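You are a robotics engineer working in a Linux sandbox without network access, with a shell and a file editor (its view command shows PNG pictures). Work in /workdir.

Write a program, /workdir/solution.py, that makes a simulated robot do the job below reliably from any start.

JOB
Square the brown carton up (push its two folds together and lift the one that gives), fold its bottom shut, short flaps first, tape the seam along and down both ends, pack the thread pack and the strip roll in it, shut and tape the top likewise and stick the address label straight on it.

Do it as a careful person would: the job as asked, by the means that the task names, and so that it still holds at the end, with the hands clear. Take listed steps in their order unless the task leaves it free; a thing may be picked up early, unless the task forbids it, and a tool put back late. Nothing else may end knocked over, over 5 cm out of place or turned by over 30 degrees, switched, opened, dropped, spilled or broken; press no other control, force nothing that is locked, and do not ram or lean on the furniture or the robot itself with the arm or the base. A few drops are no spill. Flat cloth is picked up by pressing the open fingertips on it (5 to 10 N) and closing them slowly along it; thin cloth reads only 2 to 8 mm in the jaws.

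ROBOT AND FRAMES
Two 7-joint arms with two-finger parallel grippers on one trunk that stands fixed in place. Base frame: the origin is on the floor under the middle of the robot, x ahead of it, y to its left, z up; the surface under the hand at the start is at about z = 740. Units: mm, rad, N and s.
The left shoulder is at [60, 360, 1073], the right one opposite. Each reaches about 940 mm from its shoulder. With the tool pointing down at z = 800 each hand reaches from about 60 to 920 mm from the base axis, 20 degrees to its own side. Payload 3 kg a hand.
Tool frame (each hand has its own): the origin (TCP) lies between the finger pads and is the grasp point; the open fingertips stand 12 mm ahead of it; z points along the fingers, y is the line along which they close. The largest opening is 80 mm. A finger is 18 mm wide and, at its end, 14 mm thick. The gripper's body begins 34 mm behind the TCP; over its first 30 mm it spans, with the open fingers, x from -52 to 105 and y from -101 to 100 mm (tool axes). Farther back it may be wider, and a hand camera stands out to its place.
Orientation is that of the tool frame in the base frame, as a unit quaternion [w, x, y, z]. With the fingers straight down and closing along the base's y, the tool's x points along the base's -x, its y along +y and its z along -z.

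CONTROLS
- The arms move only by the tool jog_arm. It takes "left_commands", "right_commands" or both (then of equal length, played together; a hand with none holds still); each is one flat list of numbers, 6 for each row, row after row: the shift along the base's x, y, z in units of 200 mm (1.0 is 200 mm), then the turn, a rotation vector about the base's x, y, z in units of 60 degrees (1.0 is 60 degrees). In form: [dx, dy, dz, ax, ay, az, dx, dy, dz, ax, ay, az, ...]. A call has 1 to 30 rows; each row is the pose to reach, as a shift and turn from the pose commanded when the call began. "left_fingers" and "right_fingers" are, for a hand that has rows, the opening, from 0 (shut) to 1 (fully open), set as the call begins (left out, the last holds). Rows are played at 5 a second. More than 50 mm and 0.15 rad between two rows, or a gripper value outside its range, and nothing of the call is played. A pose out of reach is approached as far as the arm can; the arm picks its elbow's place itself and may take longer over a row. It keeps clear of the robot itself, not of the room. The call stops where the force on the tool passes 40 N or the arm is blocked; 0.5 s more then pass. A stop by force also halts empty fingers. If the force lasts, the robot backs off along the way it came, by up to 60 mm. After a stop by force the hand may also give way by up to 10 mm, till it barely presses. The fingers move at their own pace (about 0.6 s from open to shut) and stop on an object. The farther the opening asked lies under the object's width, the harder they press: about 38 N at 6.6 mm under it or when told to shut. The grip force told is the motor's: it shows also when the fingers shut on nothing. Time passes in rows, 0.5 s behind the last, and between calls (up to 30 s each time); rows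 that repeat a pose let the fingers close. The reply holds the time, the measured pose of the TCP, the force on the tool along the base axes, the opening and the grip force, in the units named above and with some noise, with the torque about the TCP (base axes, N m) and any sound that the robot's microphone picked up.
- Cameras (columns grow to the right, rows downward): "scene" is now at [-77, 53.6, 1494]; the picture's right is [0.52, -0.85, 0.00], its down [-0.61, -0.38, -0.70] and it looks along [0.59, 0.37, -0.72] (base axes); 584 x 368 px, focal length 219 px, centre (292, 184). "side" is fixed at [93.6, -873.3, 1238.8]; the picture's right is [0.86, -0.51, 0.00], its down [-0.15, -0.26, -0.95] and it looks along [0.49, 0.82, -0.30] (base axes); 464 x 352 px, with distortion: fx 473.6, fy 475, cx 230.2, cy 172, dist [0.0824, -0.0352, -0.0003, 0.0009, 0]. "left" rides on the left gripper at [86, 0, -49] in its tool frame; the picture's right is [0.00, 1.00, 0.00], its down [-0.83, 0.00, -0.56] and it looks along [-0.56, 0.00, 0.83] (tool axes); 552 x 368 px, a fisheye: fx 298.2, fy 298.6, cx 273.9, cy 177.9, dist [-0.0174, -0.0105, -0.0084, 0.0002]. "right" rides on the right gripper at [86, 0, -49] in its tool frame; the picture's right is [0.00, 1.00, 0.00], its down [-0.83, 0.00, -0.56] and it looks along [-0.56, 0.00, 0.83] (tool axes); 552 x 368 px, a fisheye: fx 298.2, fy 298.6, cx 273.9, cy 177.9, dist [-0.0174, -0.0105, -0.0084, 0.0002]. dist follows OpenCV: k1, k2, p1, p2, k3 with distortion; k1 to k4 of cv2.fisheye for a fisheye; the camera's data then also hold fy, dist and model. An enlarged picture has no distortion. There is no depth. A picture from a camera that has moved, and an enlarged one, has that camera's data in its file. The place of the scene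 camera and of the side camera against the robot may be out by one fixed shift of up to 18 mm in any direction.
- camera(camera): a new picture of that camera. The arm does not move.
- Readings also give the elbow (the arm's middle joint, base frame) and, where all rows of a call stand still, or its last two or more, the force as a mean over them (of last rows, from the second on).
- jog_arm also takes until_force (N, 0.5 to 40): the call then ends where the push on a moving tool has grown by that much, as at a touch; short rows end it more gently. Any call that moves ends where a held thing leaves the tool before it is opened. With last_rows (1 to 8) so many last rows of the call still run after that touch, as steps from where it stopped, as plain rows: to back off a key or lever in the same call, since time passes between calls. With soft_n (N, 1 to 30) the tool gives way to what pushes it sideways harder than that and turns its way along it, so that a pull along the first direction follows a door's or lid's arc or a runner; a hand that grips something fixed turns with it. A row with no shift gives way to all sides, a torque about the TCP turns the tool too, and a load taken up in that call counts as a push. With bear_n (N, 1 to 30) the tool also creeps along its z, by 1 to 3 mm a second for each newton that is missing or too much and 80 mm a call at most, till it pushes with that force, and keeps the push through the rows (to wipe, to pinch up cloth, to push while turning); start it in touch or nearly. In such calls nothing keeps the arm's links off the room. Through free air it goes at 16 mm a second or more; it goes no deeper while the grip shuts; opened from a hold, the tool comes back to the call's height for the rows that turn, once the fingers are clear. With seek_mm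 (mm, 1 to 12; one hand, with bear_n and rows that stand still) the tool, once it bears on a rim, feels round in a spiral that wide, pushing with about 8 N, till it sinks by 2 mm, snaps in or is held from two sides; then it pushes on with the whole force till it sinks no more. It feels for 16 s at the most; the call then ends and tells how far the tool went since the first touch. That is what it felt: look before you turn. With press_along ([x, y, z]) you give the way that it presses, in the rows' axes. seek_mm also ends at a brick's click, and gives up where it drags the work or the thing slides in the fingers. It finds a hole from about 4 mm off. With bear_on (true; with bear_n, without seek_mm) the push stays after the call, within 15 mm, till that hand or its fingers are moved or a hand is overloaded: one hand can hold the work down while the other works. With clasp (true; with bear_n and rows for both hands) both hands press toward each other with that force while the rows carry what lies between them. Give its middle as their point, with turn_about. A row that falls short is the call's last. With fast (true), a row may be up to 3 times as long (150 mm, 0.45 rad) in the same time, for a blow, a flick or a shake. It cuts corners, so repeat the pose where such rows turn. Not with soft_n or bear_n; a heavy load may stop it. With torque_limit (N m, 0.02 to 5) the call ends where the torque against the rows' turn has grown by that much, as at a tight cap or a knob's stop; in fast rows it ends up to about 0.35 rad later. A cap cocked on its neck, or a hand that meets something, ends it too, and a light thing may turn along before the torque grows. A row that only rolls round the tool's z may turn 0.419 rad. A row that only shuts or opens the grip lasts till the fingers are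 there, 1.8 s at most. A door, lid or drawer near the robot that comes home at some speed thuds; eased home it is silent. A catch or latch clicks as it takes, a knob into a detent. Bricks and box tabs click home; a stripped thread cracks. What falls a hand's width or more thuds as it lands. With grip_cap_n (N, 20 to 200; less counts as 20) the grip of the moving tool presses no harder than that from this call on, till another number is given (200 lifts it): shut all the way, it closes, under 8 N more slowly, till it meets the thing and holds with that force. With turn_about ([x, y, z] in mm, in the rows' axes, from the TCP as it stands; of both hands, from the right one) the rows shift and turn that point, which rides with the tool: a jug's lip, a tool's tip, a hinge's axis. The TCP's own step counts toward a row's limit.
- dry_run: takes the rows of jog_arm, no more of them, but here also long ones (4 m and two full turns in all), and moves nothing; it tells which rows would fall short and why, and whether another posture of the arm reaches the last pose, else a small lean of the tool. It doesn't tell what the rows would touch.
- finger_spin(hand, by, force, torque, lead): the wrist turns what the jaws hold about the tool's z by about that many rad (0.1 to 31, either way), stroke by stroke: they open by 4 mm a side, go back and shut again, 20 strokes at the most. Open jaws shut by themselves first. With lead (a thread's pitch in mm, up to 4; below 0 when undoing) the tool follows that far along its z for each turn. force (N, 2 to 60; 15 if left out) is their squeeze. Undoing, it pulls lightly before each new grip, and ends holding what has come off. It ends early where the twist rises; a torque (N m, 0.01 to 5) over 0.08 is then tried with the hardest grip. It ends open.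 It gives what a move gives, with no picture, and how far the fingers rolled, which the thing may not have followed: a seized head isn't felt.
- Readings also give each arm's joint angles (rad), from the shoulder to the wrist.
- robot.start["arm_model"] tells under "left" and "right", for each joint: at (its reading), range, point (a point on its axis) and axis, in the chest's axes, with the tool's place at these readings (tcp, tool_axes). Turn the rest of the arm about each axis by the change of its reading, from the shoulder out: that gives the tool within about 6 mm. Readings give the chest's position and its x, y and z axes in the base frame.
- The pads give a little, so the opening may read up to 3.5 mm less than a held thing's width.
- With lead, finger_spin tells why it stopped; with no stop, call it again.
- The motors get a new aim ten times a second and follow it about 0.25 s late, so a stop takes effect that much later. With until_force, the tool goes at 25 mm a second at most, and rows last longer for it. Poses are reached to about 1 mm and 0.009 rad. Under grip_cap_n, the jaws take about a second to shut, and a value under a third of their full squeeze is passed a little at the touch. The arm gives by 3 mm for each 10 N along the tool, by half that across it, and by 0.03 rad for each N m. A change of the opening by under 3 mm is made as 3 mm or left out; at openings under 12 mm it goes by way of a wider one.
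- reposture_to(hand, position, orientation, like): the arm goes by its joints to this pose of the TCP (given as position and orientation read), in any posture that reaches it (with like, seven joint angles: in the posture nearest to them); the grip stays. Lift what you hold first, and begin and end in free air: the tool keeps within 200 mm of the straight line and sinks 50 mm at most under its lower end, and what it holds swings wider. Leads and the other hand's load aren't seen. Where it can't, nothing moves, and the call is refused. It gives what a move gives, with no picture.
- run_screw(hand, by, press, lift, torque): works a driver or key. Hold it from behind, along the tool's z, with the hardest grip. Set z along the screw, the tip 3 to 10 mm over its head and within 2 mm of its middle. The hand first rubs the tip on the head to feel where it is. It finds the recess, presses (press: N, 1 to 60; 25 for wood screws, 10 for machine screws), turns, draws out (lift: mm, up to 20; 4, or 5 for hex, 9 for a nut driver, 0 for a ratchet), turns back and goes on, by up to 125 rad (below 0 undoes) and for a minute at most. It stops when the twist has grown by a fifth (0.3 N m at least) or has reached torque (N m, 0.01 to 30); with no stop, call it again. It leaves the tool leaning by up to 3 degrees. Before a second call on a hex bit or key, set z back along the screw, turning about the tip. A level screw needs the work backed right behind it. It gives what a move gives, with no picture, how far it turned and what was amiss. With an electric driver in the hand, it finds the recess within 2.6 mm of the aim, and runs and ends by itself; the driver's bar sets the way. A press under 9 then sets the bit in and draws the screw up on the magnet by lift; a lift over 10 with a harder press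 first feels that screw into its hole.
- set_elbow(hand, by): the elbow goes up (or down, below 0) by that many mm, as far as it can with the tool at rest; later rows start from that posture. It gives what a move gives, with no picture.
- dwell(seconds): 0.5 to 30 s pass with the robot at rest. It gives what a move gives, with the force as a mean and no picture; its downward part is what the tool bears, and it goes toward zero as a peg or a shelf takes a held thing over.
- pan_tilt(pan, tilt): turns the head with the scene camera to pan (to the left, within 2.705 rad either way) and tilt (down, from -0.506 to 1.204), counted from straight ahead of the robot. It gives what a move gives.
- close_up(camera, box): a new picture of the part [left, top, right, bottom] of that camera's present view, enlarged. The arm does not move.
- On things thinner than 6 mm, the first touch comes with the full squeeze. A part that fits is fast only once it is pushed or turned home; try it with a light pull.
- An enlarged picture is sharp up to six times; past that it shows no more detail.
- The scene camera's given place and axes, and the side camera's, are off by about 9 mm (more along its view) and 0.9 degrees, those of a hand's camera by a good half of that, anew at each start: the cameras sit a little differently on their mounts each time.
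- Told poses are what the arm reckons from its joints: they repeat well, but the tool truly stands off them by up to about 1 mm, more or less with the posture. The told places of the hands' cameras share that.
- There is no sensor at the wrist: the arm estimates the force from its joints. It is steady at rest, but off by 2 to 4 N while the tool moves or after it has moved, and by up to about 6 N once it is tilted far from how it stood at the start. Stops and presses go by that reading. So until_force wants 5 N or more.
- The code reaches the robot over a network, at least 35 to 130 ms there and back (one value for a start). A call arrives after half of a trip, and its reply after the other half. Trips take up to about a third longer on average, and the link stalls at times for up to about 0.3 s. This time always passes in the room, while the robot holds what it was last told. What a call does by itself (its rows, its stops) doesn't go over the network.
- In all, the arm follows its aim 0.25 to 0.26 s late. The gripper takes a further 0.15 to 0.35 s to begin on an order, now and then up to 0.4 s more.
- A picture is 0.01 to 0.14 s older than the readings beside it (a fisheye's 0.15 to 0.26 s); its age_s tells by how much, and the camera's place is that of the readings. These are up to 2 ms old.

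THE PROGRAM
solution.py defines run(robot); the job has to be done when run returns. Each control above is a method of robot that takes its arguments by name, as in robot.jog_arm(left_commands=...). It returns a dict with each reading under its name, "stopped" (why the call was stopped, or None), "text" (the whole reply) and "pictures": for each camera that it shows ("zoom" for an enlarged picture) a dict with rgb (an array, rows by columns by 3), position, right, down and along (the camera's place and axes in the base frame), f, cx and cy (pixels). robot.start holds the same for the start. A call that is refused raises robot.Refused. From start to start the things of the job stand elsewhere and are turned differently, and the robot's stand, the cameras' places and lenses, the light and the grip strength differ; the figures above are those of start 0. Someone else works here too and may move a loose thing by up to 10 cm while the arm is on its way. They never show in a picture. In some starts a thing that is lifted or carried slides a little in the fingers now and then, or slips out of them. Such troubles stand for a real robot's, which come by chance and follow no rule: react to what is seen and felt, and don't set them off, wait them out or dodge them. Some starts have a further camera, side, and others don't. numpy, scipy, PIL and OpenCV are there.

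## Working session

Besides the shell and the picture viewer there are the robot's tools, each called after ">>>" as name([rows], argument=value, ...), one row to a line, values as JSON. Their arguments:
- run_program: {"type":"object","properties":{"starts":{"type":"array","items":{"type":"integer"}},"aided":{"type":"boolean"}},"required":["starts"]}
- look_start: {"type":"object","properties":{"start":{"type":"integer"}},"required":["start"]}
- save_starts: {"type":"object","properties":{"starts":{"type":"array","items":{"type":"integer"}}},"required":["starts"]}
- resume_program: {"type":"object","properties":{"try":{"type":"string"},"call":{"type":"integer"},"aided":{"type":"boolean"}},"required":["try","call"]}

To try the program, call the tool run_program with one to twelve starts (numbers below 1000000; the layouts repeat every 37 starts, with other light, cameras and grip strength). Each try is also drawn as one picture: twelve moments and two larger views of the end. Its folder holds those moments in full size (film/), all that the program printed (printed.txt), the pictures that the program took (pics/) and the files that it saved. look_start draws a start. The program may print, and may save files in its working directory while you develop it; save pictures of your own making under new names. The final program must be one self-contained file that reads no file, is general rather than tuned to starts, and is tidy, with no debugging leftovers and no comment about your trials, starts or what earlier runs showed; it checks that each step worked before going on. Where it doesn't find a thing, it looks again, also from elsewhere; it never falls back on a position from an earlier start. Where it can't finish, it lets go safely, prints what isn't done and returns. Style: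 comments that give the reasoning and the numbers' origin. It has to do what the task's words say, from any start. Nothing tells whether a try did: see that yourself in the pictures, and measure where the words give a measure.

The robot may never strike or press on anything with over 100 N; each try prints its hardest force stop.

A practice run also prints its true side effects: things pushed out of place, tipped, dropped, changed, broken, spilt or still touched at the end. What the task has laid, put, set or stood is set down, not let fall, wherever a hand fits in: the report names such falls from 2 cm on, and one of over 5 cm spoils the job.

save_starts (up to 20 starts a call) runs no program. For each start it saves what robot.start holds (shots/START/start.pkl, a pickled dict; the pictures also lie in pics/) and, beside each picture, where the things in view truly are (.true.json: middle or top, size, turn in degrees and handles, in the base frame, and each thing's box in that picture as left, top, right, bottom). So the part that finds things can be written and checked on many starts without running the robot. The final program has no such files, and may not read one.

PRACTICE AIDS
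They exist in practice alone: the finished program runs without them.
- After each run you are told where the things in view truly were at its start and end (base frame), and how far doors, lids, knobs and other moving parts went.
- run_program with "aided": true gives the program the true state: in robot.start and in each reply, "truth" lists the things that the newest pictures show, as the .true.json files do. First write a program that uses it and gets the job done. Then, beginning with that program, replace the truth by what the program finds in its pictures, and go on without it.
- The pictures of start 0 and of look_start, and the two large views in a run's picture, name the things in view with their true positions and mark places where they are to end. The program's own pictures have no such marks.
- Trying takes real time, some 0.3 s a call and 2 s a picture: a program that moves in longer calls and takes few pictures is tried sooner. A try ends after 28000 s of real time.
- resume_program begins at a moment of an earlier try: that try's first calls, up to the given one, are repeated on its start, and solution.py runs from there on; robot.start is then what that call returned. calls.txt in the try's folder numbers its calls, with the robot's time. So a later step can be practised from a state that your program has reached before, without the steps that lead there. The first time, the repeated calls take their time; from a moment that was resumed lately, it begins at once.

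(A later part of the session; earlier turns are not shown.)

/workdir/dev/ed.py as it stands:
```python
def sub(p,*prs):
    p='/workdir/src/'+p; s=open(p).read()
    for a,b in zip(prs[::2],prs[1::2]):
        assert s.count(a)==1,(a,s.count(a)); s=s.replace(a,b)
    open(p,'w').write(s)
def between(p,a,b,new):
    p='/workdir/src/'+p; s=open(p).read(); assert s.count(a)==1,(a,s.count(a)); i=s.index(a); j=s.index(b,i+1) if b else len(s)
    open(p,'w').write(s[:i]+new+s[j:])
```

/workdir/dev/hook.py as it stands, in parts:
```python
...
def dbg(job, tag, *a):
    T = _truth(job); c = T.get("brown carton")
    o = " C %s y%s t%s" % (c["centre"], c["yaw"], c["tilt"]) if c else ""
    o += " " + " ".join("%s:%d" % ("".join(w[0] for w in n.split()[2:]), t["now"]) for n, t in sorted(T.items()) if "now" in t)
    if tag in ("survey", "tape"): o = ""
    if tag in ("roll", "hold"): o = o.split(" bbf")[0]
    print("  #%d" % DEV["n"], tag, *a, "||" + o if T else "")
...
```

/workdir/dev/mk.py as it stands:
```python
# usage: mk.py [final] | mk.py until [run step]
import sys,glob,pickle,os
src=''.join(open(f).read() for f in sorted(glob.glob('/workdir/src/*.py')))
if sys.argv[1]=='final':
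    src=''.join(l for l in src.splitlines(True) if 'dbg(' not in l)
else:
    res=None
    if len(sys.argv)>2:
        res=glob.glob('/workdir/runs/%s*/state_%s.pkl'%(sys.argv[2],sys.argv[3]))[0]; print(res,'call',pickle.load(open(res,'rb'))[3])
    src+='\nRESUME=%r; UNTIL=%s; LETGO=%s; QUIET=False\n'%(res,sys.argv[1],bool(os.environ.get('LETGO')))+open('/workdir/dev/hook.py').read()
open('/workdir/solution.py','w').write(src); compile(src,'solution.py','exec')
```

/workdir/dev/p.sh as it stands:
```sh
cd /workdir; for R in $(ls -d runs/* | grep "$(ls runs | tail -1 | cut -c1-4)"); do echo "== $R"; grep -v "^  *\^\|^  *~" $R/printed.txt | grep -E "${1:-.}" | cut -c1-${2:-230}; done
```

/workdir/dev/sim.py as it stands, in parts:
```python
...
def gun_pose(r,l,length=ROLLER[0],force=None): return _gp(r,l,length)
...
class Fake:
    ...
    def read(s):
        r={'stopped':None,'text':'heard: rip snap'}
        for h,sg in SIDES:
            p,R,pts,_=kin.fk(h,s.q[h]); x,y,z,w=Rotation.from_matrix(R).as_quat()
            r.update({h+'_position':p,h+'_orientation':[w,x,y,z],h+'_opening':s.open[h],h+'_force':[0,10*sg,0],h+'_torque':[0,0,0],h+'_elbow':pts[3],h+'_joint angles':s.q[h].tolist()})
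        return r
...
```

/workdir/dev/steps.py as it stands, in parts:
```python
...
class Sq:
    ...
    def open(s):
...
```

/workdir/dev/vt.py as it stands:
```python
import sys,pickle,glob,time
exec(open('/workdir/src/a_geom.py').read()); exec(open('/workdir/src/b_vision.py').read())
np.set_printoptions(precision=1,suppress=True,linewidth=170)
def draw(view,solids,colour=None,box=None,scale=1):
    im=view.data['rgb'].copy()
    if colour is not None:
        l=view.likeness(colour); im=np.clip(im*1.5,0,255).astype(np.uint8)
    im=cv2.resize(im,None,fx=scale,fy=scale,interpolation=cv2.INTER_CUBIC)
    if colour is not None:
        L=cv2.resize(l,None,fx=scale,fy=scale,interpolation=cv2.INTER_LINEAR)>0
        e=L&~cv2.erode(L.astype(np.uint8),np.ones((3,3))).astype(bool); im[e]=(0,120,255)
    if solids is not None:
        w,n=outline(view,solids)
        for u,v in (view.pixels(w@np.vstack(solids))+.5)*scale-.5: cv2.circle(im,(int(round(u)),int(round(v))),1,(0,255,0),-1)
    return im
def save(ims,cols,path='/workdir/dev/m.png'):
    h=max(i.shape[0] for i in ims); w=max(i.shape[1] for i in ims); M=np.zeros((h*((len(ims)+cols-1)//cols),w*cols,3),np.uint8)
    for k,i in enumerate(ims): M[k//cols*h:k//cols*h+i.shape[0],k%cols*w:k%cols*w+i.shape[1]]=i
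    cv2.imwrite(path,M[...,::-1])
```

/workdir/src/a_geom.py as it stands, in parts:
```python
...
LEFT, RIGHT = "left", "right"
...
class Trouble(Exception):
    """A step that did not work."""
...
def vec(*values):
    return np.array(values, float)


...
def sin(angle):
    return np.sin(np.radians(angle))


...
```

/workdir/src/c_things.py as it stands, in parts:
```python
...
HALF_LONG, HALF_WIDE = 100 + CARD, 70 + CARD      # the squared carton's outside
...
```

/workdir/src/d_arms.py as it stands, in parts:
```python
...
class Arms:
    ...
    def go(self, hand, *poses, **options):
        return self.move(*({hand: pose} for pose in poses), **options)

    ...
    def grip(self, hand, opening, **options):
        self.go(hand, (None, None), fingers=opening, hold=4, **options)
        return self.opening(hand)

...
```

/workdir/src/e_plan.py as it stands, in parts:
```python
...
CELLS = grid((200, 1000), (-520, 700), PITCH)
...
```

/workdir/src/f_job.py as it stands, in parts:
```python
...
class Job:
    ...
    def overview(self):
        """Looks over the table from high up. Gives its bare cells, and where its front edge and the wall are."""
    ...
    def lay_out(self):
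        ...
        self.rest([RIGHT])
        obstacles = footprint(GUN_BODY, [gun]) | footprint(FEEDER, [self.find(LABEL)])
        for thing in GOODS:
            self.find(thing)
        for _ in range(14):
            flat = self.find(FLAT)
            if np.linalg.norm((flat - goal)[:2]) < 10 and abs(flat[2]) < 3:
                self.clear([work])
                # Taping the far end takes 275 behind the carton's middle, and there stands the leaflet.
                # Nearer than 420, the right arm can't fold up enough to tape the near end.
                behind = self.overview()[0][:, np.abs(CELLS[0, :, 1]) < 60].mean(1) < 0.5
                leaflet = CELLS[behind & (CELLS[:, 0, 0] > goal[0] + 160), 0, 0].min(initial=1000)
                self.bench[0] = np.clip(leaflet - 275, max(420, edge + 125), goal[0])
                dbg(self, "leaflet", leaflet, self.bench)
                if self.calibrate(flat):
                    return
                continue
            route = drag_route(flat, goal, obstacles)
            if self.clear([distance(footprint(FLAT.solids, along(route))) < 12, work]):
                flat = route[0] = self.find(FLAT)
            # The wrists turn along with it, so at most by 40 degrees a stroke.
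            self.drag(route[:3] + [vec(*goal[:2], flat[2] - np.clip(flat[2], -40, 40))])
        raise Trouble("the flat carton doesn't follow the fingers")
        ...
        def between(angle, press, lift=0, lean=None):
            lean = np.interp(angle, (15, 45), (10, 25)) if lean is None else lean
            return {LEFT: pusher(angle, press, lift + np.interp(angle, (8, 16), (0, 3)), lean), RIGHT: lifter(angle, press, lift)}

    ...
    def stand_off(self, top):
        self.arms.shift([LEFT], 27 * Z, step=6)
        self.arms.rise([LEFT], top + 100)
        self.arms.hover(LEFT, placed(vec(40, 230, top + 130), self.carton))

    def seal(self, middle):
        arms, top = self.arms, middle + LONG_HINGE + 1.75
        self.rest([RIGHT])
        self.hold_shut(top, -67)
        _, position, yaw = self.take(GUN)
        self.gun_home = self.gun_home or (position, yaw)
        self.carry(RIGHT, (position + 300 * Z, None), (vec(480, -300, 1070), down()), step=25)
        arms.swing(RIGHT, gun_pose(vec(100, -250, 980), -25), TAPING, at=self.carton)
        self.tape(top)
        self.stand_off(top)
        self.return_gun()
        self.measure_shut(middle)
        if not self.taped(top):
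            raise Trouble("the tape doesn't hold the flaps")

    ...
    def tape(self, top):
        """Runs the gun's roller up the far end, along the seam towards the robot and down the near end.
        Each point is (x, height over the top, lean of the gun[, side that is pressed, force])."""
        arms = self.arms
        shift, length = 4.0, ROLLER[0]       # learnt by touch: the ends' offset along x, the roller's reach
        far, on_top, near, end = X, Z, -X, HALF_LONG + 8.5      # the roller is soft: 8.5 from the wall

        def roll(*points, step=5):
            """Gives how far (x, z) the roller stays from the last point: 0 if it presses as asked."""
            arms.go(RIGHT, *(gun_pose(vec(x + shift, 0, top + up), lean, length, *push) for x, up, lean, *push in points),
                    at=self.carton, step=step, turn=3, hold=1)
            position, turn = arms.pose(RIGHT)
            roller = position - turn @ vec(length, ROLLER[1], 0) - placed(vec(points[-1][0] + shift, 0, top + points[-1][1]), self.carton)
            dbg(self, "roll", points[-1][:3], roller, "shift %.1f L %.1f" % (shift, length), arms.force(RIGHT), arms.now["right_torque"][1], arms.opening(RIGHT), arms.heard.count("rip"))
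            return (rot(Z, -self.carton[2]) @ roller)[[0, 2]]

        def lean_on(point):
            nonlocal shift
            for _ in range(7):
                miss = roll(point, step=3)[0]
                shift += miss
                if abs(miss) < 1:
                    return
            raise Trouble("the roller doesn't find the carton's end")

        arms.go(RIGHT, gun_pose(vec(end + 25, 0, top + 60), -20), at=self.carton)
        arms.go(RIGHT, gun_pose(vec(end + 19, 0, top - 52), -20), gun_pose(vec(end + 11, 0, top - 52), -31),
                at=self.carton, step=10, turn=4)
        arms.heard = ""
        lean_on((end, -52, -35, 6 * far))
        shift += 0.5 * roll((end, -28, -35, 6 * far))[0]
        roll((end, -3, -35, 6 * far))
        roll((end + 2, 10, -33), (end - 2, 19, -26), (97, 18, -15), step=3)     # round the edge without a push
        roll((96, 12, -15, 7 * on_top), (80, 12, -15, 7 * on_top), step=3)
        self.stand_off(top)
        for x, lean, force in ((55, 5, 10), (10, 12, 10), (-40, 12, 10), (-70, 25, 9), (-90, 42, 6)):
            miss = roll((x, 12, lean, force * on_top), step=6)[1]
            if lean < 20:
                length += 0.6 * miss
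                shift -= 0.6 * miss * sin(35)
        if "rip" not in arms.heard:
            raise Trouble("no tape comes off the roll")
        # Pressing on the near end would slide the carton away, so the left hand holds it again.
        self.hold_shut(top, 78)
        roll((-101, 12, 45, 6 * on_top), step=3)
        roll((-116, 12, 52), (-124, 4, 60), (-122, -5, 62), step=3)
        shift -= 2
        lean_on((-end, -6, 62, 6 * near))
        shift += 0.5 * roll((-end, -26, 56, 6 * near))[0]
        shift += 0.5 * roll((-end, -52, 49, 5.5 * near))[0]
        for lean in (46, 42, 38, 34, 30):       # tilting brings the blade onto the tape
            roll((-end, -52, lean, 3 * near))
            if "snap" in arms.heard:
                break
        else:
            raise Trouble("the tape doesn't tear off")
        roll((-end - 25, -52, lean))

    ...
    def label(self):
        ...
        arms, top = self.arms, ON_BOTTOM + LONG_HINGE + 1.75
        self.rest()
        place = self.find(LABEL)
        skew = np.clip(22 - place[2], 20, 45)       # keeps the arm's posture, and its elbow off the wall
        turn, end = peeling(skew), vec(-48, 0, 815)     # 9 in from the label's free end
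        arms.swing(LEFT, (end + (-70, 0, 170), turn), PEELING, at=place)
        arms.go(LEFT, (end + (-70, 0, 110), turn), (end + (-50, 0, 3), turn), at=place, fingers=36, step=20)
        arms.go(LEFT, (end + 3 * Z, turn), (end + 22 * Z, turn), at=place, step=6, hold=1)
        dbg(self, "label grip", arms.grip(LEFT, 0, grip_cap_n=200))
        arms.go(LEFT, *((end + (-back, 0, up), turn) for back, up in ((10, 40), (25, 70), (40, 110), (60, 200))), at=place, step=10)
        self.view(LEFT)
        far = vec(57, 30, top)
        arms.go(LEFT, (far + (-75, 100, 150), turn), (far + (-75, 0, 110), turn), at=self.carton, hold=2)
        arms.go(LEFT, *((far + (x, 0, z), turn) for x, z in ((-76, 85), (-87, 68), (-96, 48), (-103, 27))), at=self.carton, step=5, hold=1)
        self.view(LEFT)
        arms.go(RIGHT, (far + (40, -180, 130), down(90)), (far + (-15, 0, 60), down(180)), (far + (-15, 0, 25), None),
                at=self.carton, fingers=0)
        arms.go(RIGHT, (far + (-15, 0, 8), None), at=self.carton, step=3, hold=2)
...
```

```bash
cd /workdir && cat dev/sim.py; cat dev/off.py; cat dev/lg.py
```

```text
# kinematic dry run of src/*.py: sim.py [-v] starts...
import sys,glob,json,collections; sys.path.insert(0,'/workdir/dev')
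import kin
from layouts import things2 as things
def dbg(*a): pass
exec(''.join(open(f).read() for f in sorted(glob.glob('/workdir/src/*.py'))))
_gp=gun_pose
def gun_pose(r,l,length=ROLLER[0],force=None): return _gp(r,l,length)
np.set_printoptions(precision=2,suppress=True,linewidth=200)
def near(h,pose,q0):
    q0=np.array(q0,float); q=q0.copy()
    for k in range(50):
        p,R,J,_=kin.jac(h,q); e=np.r_[(pose[0]-p)/1000,Rotation.from_matrix(pose[1]@R.T).as_rotvec()]
        Ji=J.T@np.linalg.inv(J@J.T+1e-4*np.eye(6)); dq=Ji@e; dq*=min(1,.4/max(np.abs(dq).max(),1e-9)); q=np.clip(q+dq,kin.LO[h],kin.HI[h])
        if np.abs(e).max()<1e-4: break
    return q
HAND=np.vstack([block((-31,31),(-80,-40,0,40,80),(-34,-100)),block((-16,16),(-101,101),(-34,-100)),block((60,105),(-20,20),(-34,-75)),drum(0,0,45,(-130,-200))[::3]])
def inside(P,c,yaw,lo,hi):
    q=(P-vec(c[0],c[1],0))@rot(Z,yaw); return np.linalg.norm(np.maximum(0,np.maximum(lo-q,q-hi)),axis=1).min()
class Fake:
    class Refused(Exception): pass
    def __init__(s,n):
        import pickle
        st=pickle.load(open(f'/workdir/shots/{n}/start.pkl','rb')); s.T=things(n); s.q={h:np.array(st[h+'_joint angles']) for h in BOTH}
        s.aim={h:kin.fk(h,s.q[h])[:2] for h in BOTH}; s.open={h:80 for h in BOTH}; s.rec=[]; s.job=None; s.start=s.read(); s.start['arm_model']=st['arm_model']; s.start['chest position']=[0,0,1073.1]; s.n=0
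        s.wall=max(526,max(s.T[k]['centre'][1] for k in('thread pack','strip roll'))+135)
    def read(s):
        r={'stopped':None,'text':'heard: rip snap'}
        for h,sg in SIDES:
            p,R,pts,_=kin.fk(h,s.q[h]); x,y,z,w=Rotation.from_matrix(R).as_quat()
            r.update({h+'_position':p,h+'_orientation':[w,x,y,z],h+'_opening':s.open[h],h+'_force':[0,10*sg,0],h+'_torque':[0,0,0],h+'_elbow':pts[3],h+'_joint angles':s.q[h].tolist()})
        return r
    def note(s,hands):
        f=sys._getframe(); st=[]
        while f:
            if isinstance(f.f_locals.get('self'),Job) and f.f_code.co_name[0]!='<': st.append((f.f_code.co_name,f.f_lineno))
            f=f.f_back
        d={'tag':'/'.join(n for n,_ in st[::-1][-2:]),'n':s.n}; K={h:kin.fk(h,s.q[h]) for h in BOTH}; C={}
        for h in BOTH:
            p,R,pts,_=K[h]; o=s.open[h]/2
            C[h]=np.vstack([HAND,block((-9,9),(-o-14,-o,o,o+14),(12,-15))])@R.T+p
        for h in hands:
            p,R,pts,_=K[h]; q=s.q[h]; m=np.minimum(q-kin.LO[h],kin.HI[h]-q)
            d[h[0]+'marg']=(m.min(),m.argmin()+1); d[h[0]+'err']=(-max(np.linalg.norm(p-s.aim[h][0]),100*np.linalg.norm(Rotation.from_matrix(R@s.aim[h][1].T).as_rotvec())),0)
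            if h==LEFT: d['wall']=min((s.wall-115-pts[2:4,1].max(),'elbow'),(s.wall-70-pts[4:,1].max(),'wrist'),(s.wall-C[h][:,1].max(),'hand'))
            gaps=[(999,'')]; W=s.job.where; name=st[0][0]
            for t,lo,hi in((PACK,(-53,-19,740),(53,19,790)),(ROLL,(-25,-25,740),(25,25,790)),(LABEL,(-34,-60,740),(86,60,815)),(LABEL,(-57,-38,810),(57,38,815)),(GUN,(-116,-11,740),(15,11,781)),(GUN,(25,-25,740),(125,80,798)),(GUN,(60,-52,740),(192,0,798))):
                if t in W and not any(v is t for v in s.job.held.values()) and getattr(s,'target',None) is not t and not (t is LABEL and 'label' in d['tag']):
                    gaps.append((inside(C[h],W[t],W[t][2],vec(*lo),vec(*hi)),t.name))
            t=s.T.get('carton leaflet')
            if t:
                a,b=t['size'][:2]; P=np.vstack([C[h],pts[4:]+vec(50,0,-30)]); q=(P-vec(*t['centre'][:2],0))@rot(Z,t['yaw']+90); hgt=t['size'][2]
                gaps.append((np.max([-(q[:,0]+b/2-(q[:,2]-740)*.52)*.89,np.abs(q[:,1])-a/2,q[:,2]-740-hgt,q[:,0]-b/2],axis=0).min(),'leaflet'))
            d[h[0]+'gap']=min(gaps)
        A=[np.vstack([C[h]]) for h in BOTH]; d['hands']=(np.linalg.norm(A[0][:,None]-A[1][None],axis=2).min(),'')
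        d['q']={h:s.q[h].copy() for h in hands}; d['aim']={h:s.aim[h] for h in hands}; d['e']=K[LEFT][2][3]; s.rec.append(d)
    def jog_arm(s,**k):
        s.n+=1; hands=[h for h in BOTH if h+'_commands' in k]; a0=dict(s.aim); rows={h:np.reshape(k[h+'_commands'],(-1,6)) for h in hands}
        for h in hands:
            if h+'_fingers' in k:
                s.open[h]=k[h+'_fingers']*80
                if s.open[h]==0: s.open[h]=WIDTH[s.target] if getattr(s,'target',None) and s.target.hand==h else 3 if 'fold_bottom_sides' in s.rec[-1]['tag'] else .6
        for i in range(len(rows[hands[0]])):
            for h in hands:
                r=rows[h][i]; s.aim[h]=(a0[h][0]+r[:3]*200,Rotation.from_rotvec(r[3:]*np.pi/3).as_matrix()@a0[h][1]); s.q[h]=kin.ik(h,s.q[h],*s.aim[h],it=10)
            if i%2==0 or i==len(rows[hands[0]])-1: s.note(hands)
        return s.read()
    def reposture_to(s,hand,position,orientation,like):
        s.n+=1; w,x,y,z=orientation; a=(vec(*position),Rotation.from_quat([x,y,z,w]).as_matrix()); q0=s.q[hand]; q1=near(hand,a,like)
        for k in np.linspace(0,1,9)[1:]:
            s.q[hand]=q0+(q1-q0)*k; s.aim[hand]=kin.fk(hand,s.q[hand])[:2] if k<1 else a; s.note([hand]); s.rec[-1]['tag']+='~'
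        return s.read()
    def dwell(s,**k): return s.read()
    pan_tilt=dwell
class Blind:
    red=blue=light=np.zeros((9,9),'f')
    def pixels(s,p): return np.zeros(p.shape[:-1]+(2,))
    def likeness(s,c): return s.red
def simulate(n,steps=range(13),edge=0):
    global fit
    F=Fake(n); job=Job(F); F.job=job; T=F.T
    fit=lambda v,c,shape,guess,*a,**k:(np.array(guess,float),1.)
    job.view=lambda name:Blind()
    def survey(things,again=False):
        job.rest()
        for t in things:
            u=T[{'carton':'brown carton','tape gun':'red tape gun'}.get(t.name,t.name)]; c=vec(*u['centre'][:2]); y=u['yaw']; a=vec(cos(y),sin(y))
            job.where[t]=vec(*c+70*a,wrap(y+135)-45) if t is FLAT else vec(*vec(*u['handles'][0][:2])+56*a,y) if t is GUN else vec(*c,wrap(y+90)) if t is LABEL else vec(*c,wrap(y,180))
    job.survey=survey; job.spot=lambda thing,**k:job.where[thing].copy()
    def overview():
        job.lift_clear([LEFT]); job.arms.hover(LEFT,vec(380,250,1230)); t=T['carton leaflet']; a,b=t['size'][:2]
        bad=footprint(FLAT.solids,[job.where[FLAT]])|footprint([block((-a/2,a/2),(-b/2,b/2),(0,))],[(*t['centre'][:2],t['yaw'])])|(CELLS[...,0]<330)|(CELLS[...,1]>F.wall)
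        return ~bad,edge,F.wall
    job.overview=overview; take=job.take
    def take2(thing): F.target=thing; return take(thing)
    job.take=take2; rest=job.rest
    def rest2(*a): rest(*a); F.target=F.target if job.held else None
    job.rest=rest2; drag=job.drag
    def drag2(r): F.target=None; drag(r)
    job.drag=drag2; F.target=None
    for k in('check_gun','check_label','label_on','carton_between'):
        if hasattr(job,k): setattr(job,k,lambda *a,**k:True)
    def yes(f): return lambda *a,**k:(f(*a,**k),True)[1]
    for k in('taped','labelled'):
        if hasattr(job,k): setattr(job,k,yes(getattr(job,k)))
    for i,(what,step) in enumerate(job.steps()):
        if i>max(steps): break
        m=len(F.rec)
        try: step()
        except Trouble as e: print(n,'TROUBLE',what,e); break
        finally:
            for d in F.rec[m:]: d['tag']=d['tag'] if 'measure' in d['tag'] else '%d %s'%(i,d['tag'])
    return F
LIM={'wall':8,'lmarg':.06,'rmarg':.06,'lerr':-1.5,'rerr':-1.5,'lgap':6,'rgap':8,'hands':6}
def report(n,F,lim=LIM):
    W=collections.OrderedDict()
    for d in F.rec:
        if d['n']<3: continue
        for k,v in lim.items():
            if k in d and d[k][0]<v and d[k][0]<W.get((d['tag'],k),(1e9,))[0]: W[d['tag'],k]=(*d[k],d['n'],d['q'])
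    return [(n,t,k,v) for (t,k),v in W.items()]
def one(a):
    n,last=a; F=simulate(n,range(last+1)); return report(n,F)
if __name__=='__main__':
    import multiprocessing as mp
    last=int(sys.argv[1]); S=[int(a) for a in sys.argv[2:]] or range(37); G=collections.OrderedDict()
    for R in mp.Pool().map(one,[(n,last) for n in S]):
        for n,t,k,v in R: G.setdefault((t,k),[]).append((v[0],n,v))
    for (t,k),L in G.items():
        L.sort(key=lambda x:x[0]); v=L[0][2]; h='right' if k[0]=='r' else 'left'
        print(t,k,'%.2f'%v[0],v[1],'#%d'%v[2],'starts',[x[1] for x in L][:5],len(L),v[3].get(h,''))
import glob,json,os
exec(open('/workdir/dev/vt.py').read())
for f in('c_things','d_arms','e_plan'): exec(open(f'/workdir/src/{f}.py').read())
def loadpic(f):
    p=json.load(open(f+'.json')); p['rgb']=cv2.imread(f+'.png')[...,::-1].copy(); return p
class Run:
    def __init__(s,r):
        s.dir=glob.glob(f'/workdir/runs/{r}*')[0]; s.L=[json.loads(l) for l in open(s.dir+'/log.jsonl')]
        pics=sorted(f[:-4] for f in glob.glob(s.dir+'/pics/*.png') if not os.path.basename(f).startswith('000'))
        cams=[l for l in s.L if l['name']=='camera']; s.pic={l['n']:(f,l['args']['camera']) for l,f in zip(cams,pics[-len(cams):])}
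        s.cam={c:Camera() for c in('scene','left','right')}
        st=sorted(glob.glob(s.dir+'/state_*.pkl'),key=lambda f:int(f.split('_')[-1][:-4]))[-1]
        for c,(t,m) in pickle.load(open(st,'rb'))[1]['cams'].items(): s.cam[c].tint,s.cam[c].mount=t,m
    def now(s,n):
        d={}
        for l in s.L:
            if l['n']<=n: d.update(l['r'])
        return d
    def truth(s,n): return {t['name']:t for t in s.now(n)['truth']}
    def view(s,n):
        f,c=s.pic[n]; return View(loadpic(f),s.cam[c],s.now(n).get(c+'_opening') if c!='scene' else None)
import sys,json,glob
L=[json.loads(l) for l in open(glob.glob(f'/workdir/runs/{sys.argv[1]}*')[0]+'/log.jsonl')]
for l in L:
    r=l['r']
    if int(sys.argv[2])<=l['n']<=int(sys.argv[3]) and l['name'] not in('camera','dwell'):
        print(l['n'],l['name'][:3],*[ '%s %s F%s o%s'%(h[0].upper(),r[h+'_position'],r[h+'_force'],r[h+'_opening']) for h in('left','right') if h+'_commands' in l['args'] or l['args'].get('hand')==h],(r['stopped'] or '')[:60])
```

```bash
cd /workdir && python3 - <<'E'
exec(open('dev/ed.py').read())
between('f_job.py','        arms.go(RIGHT, gun_pose(vec(end + 25, 0, top + 60), -20)','        self.stand_off(top)\n        for x, lean','''        arms.go(RIGHT, gun_pose(vec(end + 25, 0, top + 60), -15), at=self.carton)
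        arms.go(RIGHT, gun_pose(vec(end + 19, 0, top - deep), -15), gun_pose(vec(end + 11, 0, top - deep), -20),
                at=self.carton, step=10, turn=4)
        lean_on((end, -deep, -22, 6 * far))
        shift += 0.5 * roll((end, -22, -22, 6 * far))[0]
        roll((end, -3, -22, 6 * far))
        # Round the edge without a push, and down well past the flaps' ends, which would catch the roller.
        roll((end + 2, 10, -22), (end - 2, 19, -20), (92, 18, -15), step=3)
        if abs(roll((89, 12, -15, 7 * on_top), (75, 12, -15, 7 * on_top), step=3)[0]) > 6:
            raise Trouble("the roller is caught at the carton's edge")
        arms.heard = ""
''')
sub('f_job.py','''-X, HALF_LONG + 8.5      # the roller is soft: 8.5 from the wall
''','''-X, HALF_LONG + 8.5      # the roller is soft: 8.5 from the wall
        deep = 42       # with the tape's loose end, a good half of the wall, as on the leaflet
''','miss * sin(35)','miss * sin(22)',
'''        shift += 0.5 * roll((-end, -52, 49, 5.5 * near))[0]
''','''        shift += 0.5 * roll((-end, -deep, 50, 5.5 * near))[0]
        arms.heard = ""
''','roll((-end, -52, lean, 3 * near))','roll((-end, -deep, lean, 3 * near))','roll((-end - 25, -52, lean))','roll((-end - 25, -deep, lean))',
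'''                # Taping the far end takes 275 behind the carton's middle, and there stands the leaflet.
                # Nearer than 420, the right arm can't fold up enough to tape the near end.
                behind = self.overview()[0][:, np.abs(CELLS[0, :, 1]) < 60].mean(1) < 0.5
                leaflet = CELLS[behind & (CELLS[:, 0, 0] > goal[0] + 160), 0, 0].min(initial=1000)
                self.bench[0] = np.clip(leaflet - 275, max(420, edge + 125), goal[0])
                dbg(self, "leaflet", leaflet, self.bench)
''','',
'''        dbg(self, "label grip", arms.grip(LEFT, 0, grip_cap_n=200))
''','''        width = arms.grip(LEFT, 0, grip_cap_n=200)
        dbg(self, "label grip", width)
''')
E
python3 dev/mk.py 12 070 11
```

```text
/workdir/runs/070_start15/state_11.pkl call 463
```

>>> resume_program(try="070_start15", call=463, aided=true)

```text
start 15: the program ran to its end; ended at 1009 s after 45 calls; force stops 1, the hardest at 40 N; side effects: swap carton back top is still touched; swap carton front top is still touched; swap gun is still touched; picture: runs/072_start15/film.png
truly, at the start (base frame, mm): brown carton middle [565.0, 38.0, 742.0], turned -90.0 degrees; thread pack middle [479.0, 334.0, 765.0], turned -77.0 degrees; brown carton inside top [525.0, 38.0, 813.0], turned -90.0 degrees; strip roll middle [562.0, 255.0, 765.0], turned -103.0 degrees; address label middle [686.0, 255.0, 815.0], turned -78.0 degrees; brown carton back bottom flap middle [483.0, -102.0, 751.0], turned to 0.0 degrees (shut 90.0, open 0.0); brown carton back wall middle [565.0, -102.0, 751.0], turned to 178.0 degrees (shut 90.0, open 0.0); brown carton right bottom flap middle [487.0, -132.0, 744.0], turned to -0.0 degrees (shut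 90.0, open 0.0); brown carton right wall middle [565.0, -132.0, 744.0], turned to 2.0 degrees (shut 90.0, open 0.0); brown carton back top flap middle [646.0, -102.0, 751.0], turned to 0.0 degrees (shut 90.0, open 0.0); brown carton right top flap middle [642.0, -132.0, 744.0], turned to -0.0 degrees (shut 90.0, open 0.0); brown carton front bottom flap middle [483.0, 38.0, 742.0], turned to 0.0 degrees (shut 90.0, open 0.0); carton leaflet middle [782.0, -50.0, 873.0], turned -92.0 degrees; brown carton left bottom flap middle [487.0, 68.0, 748.0], turned to 0.0 degrees (shut 90.0, open 0.0); brown carton left wall middle [565.0, 68.0, 748.0], turned to 2.0 degrees (shut 90.0, open 0.0); brown carton front top flap middle [646.0, 38.0, 742.0], turned to 0.0 degrees (shut 90.0, open 0.0)
truly, at the end (base frame, mm): brown carton middle [475.0, 134.0, 787.0], turned 2.0 degrees; address label middle [686.0, 255.0, 815.0], turned -78.0 degrees; brown carton right top flap middle [545.0, 64.0, 829.0], turned to 90.0 degrees (shut 90.0, open 0.0); brown carton back top flap middle [482.0, 26.0, 833.0], turned to 90.3 degrees (shut 90.0, open 0.0); brown carton front top flap middle [477.0, 99.0, 833.0], turned to 90.3 degrees (shut 90.0, open 0.0); red tape gun middle [270.0, 55.0, 943.0], turned 3.0 degrees; brown carton back wall middle [483.0, -9.0, 787.0], turned to 91.2 degrees (shut 90.0, open 0.0); brown carton left top flap middle [413.0, 61.0, 829.0], turned to 90.0 degrees (shut 90.0, open 0.0); brown carton back bottom flap middle [482.0, 26.0, 742.0], turned to 90.0 degrees (shut 90.0, open 0.0); brown carton left wall middle [377.0, 59.0, 787.0], turned to 88.8 degrees (shut 90.0, open 0.0); carton leaflet middle [782.0, -50.0, 873.0], turned -92.0 degrees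; label feeder middle [711.0, 261.0, 777.0], turned -78.0 degrees
truly, parts that move: brown carton back bottom flap turns from 90 (shut) to 0 (open) degrees: 0 at the start, 0 to 90.2 on the way, 90 at the end; brown carton back wall turns from 90 (shut) to 0 (open) degrees: 178 at the start, 91.2 to 178 on the way, 91.2 at the end; brown carton right bottom flap turns from 90 (shut) to 0 (open) degrees: -0 at the start, -0 to -0 on the way, -0 at the end; brown carton right wall turns from 90 (shut) to 0 (open) degrees: 2 at the start, 2 to 88.8 on the way, 88.8 at the end; brown carton back top flap turns from 90 (shut) to 0 (open) degrees: 0 at the start, 0 to 90.3 on the way, 90.3 at the end; brown carton right top flap turns from 90 (shut) to 0 (open) degrees: -0 at the start, -0 to 90 on the way, 90 at the end; brown carton front bottom flap turns from 90 (shut) to 0 (open) degrees: 0 at the start, 0 to 90.2 on the way, 90.2 at the end; brown carton left bottom flap turns from 90 (shut) to 0 (open) degrees: 0 at the start, 0 to 0 on the way, 0 at the end
-2.6  2.7] -0.19 22.1 6 || C [433.0, 131.0, 787.0] y2.0 t90
  #496 roll (-90, 12, 42) [-2.7 -0.8 -2.4] shift 0.1 L 177.5 [ 0.1 -2.6 -0.2] 0.06 21.8 8 || C [433.0, 131.0, 787.0] y2.0 t90
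  #499 hold [-4.6  2.4 13.6] || C [433.0, 131.0, 787.0] y2.0 t90
  #500 roll (-101, 12, 45) [-2.3 -0.  -2.8] shift 0.1 L 177.5 [ 0.2 -1.7  0.9] -0.17 21.8 8 || C [433.0, 131.0, 787.0] y2.0 t90
  #502 roll (-122, -5, 62) [ 0.4 -1.   0.2] shift 0.1 L 177.5 [-0.8 -2.6 -2.9] 0.3 22.1 8 || C [433.0, 131.0, 787.0] y2.0 t90
  #503 roll (-112.0, -6, 62) [5.3 1.  7.6] shift -1.9 L 177.5 [-7.2 -4.5  2.5] 0.13 22.1 8 || C [436.0, 131.0, 787.0] y2.0 t90
  #504 roll (-112.0, -6, 62) [0.9 0.7 7.4] shift 3.4 L 177.5 [-14.3  -4.6   6.4] 0.18 22.1 8 || C [437.0, 131.0, 787.0] y2.0 t90
  #505 roll (-112.0, -26, 56) [ 6.2  5.  19. ] shift 4.4 L 177.5 [-20.4  -5.   21. ] -1.18 22.9 8 || C [450.0, 132.0, 787.0] y2.0 t90
  #506 roll (-112.0, -42, 50) [ 6.6  6.9 19.8] shift 7.6 L 177.5 [-22.   -3.9  23.1] -1.51 25.0 8 || C [466.0, 134.0, 787.0] y2.0 t90
  #507 roll (-112.0, -42, 46) [ 3.5  7.  18. ] shift 11.1 L 177.5 [-24.3  -5.7  26. ] -0.99 25.6 0 || C [471.0, 134.0, 787.0] y2.0 t90
  #508 jog_arm stopped in row 3 (right hand): the force on the tool passed its limit at 40 N (the readings are from after the stop); the commanded pose is now the measured one
Traceback (most recent call last):
  File "solution.py", line 1220, in roll
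    arms.go(RIGHT, *(gun_pose(vec(x + shift, 0, top + up), lean, length, *push) for x, up, lean, *push in points),
    ~~~~~~~^^^^^^^^^^^^^^^^^^^^^^^^^^^^^^^^^^^^^^^^^^^^^^^^^^^^^^^^^^^^^^^^^^^^^^^^^^^^^^^^^^^^^^^^^^^^^^^^^^^^^^^
  File "solution.py", line 386, in go
    return self.move(*({hand: pose} for pose in poses), **options)
           ~~~~~~~~~^^^^^^^^^^^^^^^^^^^^^^^^^^^^^^^^^^^^^^^^^^^^^^
  File "solution.py", line 1347, in new
    try: return old(self, *a, **k)
                ~~~^^^^^^^^^^^^^^^
  File "solution.py", line 378, in move
    raise Trouble(reply["stopped"])
<run_path>.Trouble: stopped in row 3 (right hand): the force on the tool passed its limit at 40 N (the readings are from after the stop); the commanded pose is now the measured one
FAILED tape the top stopped in row 3 (right hand): the force on the tool passed its limit at 40 N (the readings are from after the stop); the commanded pose is now the measured one @ 508
 END @ 508 ey 347
```

```bash
cd /workdir && sh dev/p.sh . 170 | head -40; ls runs/072_start15/film
```

```text
== runs/072_start15
STEP 11 tape the top @ 463 t=910 ey 0
  #467 hold [-2.8  0.7 18.8] || C [433.0, 131.0, 787.0] y2.0 t90
  #471 spot tape gun [ 696.1 -389.2   -5. ] share 0.99 err [0.4 0.7 1. ]
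  #475 spot tape gun [ 697.6 -388.7   -5.1] share 0.96 err [1.9 1.2 0.9]
  #483 roll (112.0, -42, -22) [-3.9 -1.1  2.8] shift 4.0 L 178.0 [ 2.8 -3.  -3.7] -0.29 22.1 1 || C [433.0, 131.0, 787.0] y2.0 t90
  #484 roll (112.0, -42, -22) [-0.1 -1.3  1.8] shift 0.0 L 178.0 [ 6.3 -2.4 -3. ] -0.84 22.1 1 || C [433.0, 131.0, 787.0] y2.0 t90
  #485 roll (112.0, -22, -22) [ 0.2 -1.3  1.1] shift -0.2 L 178.0 [ 5.8 -2.3 -4. ] -0.8 22.1 2 || C [433.0, 131.0, 787.0] y2.0 t90
  #486 roll (112.0, -3, -22) [-0.3 -1.8  1.2] shift -0.1 L 178.0 [ 5.6 -2.7 -4.8] -0.89 22.1 3 || C [433.0, 131.0, 787.0] y2.0 t90
  #487 roll (92, 18, -15) [ 0.  -0.2  0. ] shift -0.1 L 178.0 [ 1.7 -2.4 -4.2] 0.1 22.1 3 || C [433.0, 131.0, 787.0] y2.0 t90
  #488 roll (75, 12, -15) [2.1 0.3 1.7] shift -0.1 L 178.0 [ 1.5 -2.9  7.2] 0.51 22.1 5 || C [433.0, 131.0, 787.0] y2.0 t90
  #492 roll (55, 12, 5) [1.5 0.4 0.1] shift -0.1 L 178.0 [ 2.4 -2.2  3.1] 0.16 22.1 1 || C [433.0, 131.0, 787.0] y2.0 t90
  #493 roll (10, 12, 12) [ 2.   0.4 -0.4] shift -0.2 L 178.1 [ 0.9 -2.1  2.8] -0.11 22.1 2 || C [433.0, 131.0, 787.0] y2.0 t90
  #494 roll (-40, 12, 12) [ 1.9  0.1 -0.6] shift -0.1 L 177.9 [ 2.  -2.9  2.7] 0.04 22.1 4 || C [433.0, 131.0, 787.0] y2.0 t90
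  #495 roll (-70, 12, 25) [-0.6 -0.5 -1.1] shift 0.1 L 177.5 [ 1.3 -2.6  2.7] -0.19 22.1 6 || C [433.0, 131.0, 787.0] y2.0 t90
  #496 roll (-90, 12, 42) [-2.7 -0.8 -2.4] shift 0.1 L 177.5 [ 0.1 -2.6 -0.2] 0.06 21.8 8 || C [433.0, 131.0, 787.0] y2.0 t90
  #499 hold [-4.6  2.4 13.6] || C [433.0, 131.0, 787.0] y2.0 t90
  #500 roll (-101, 12, 45) [-2.3 -0.  -2.8] shift 0.1 L 177.5 [ 0.2 -1.7  0.9] -0.17 21.8 8 || C [433.0, 131.0, 787.0] y2.0 t90
  #502 roll (-122, -5, 62) [ 0.4 -1.   0.2] shift 0.1 L 177.5 [-0.8 -2.6 -2.9] 0.3 22.1 8 || C [433.0, 131.0, 787.0] y2.0 t90
  #503 roll (-112.0, -6, 62) [5.3 1.  7.6] shift -1.9 L 177.5 [-7.2 -4.5  2.5] 0.13 22.1 8 || C [436.0, 131.0, 787.0] y2.0 t90
  #504 roll (-112.0, -6, 62) [0.9 0.7 7.4] shift 3.4 L 177.5 [-14.3  -4.6   6.4] 0.18 22.1 8 || C [437.0, 131.0, 787.0] y2.0 t90
  #505 roll (-112.0, -26, 56) [ 6.2  5.  19. ] shift 4.4 L 177.5 [-20.4  -5.   21. ] -1.18 22.9 8 || C [450.0, 132.0, 787.0] y2.0 t90
  #506 roll (-112.0, -42, 50) [ 6.6  6.9 19.8] shift 7.6 L 177.5 [-22.   -3.9  23.1] -1.51 25.0 8 || C [466.0, 134.0, 787.0] y2.0 t90
  #507 roll (-112.0, -42, 46) [ 3.5  7.  18. ] shift 11.1 L 177.5 [-24.3  -5.7  26. ] -0.99 25.6 0 || C [471.0, 134.0, 787.0] y2.0 t90
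  #508 jog_arm stopped in row 3 (right hand): the force on the tool passed its limit at 40 N (the readings are from after the stop); the commanded pose is now the measure
Traceback (most recent call last):
  File "solution.py", line 1220, in roll
    arms.go(RIGHT, *(gun_pose(vec(x + shift, 0, top + up), lean, length, *push) for x, up, lean, *push in points),
  File "solution.py", line 386, in go
    return self.move(*({hand: pose} for pose in poses), **options)
  File "solution.py", line 1347, in new
    try: return old(self, *a, **k)
  File "solution.py", line 378, in move
    raise Trouble(reply["stopped"])
<run_path>.Trouble: stopped in row 3 (right hand): the force on the tool passed its limit at 40 N (the readings are from after the stop); the commanded pose is now the me
FAILED tape the top stopped in row 3 (right hand): the force on the tool passed its limit at 40 N (the readings are from after the stop); the commanded pose is now the me
 END @ 508 ey 347
00_910s.png
01_910s.png
02_910s.png
03_962s.png
04_962s.png
05_962s.png
06_962s.png
07_962s.png
08_962s.png
09_1009s.png
10_1009s.png
11_1009s.png
```

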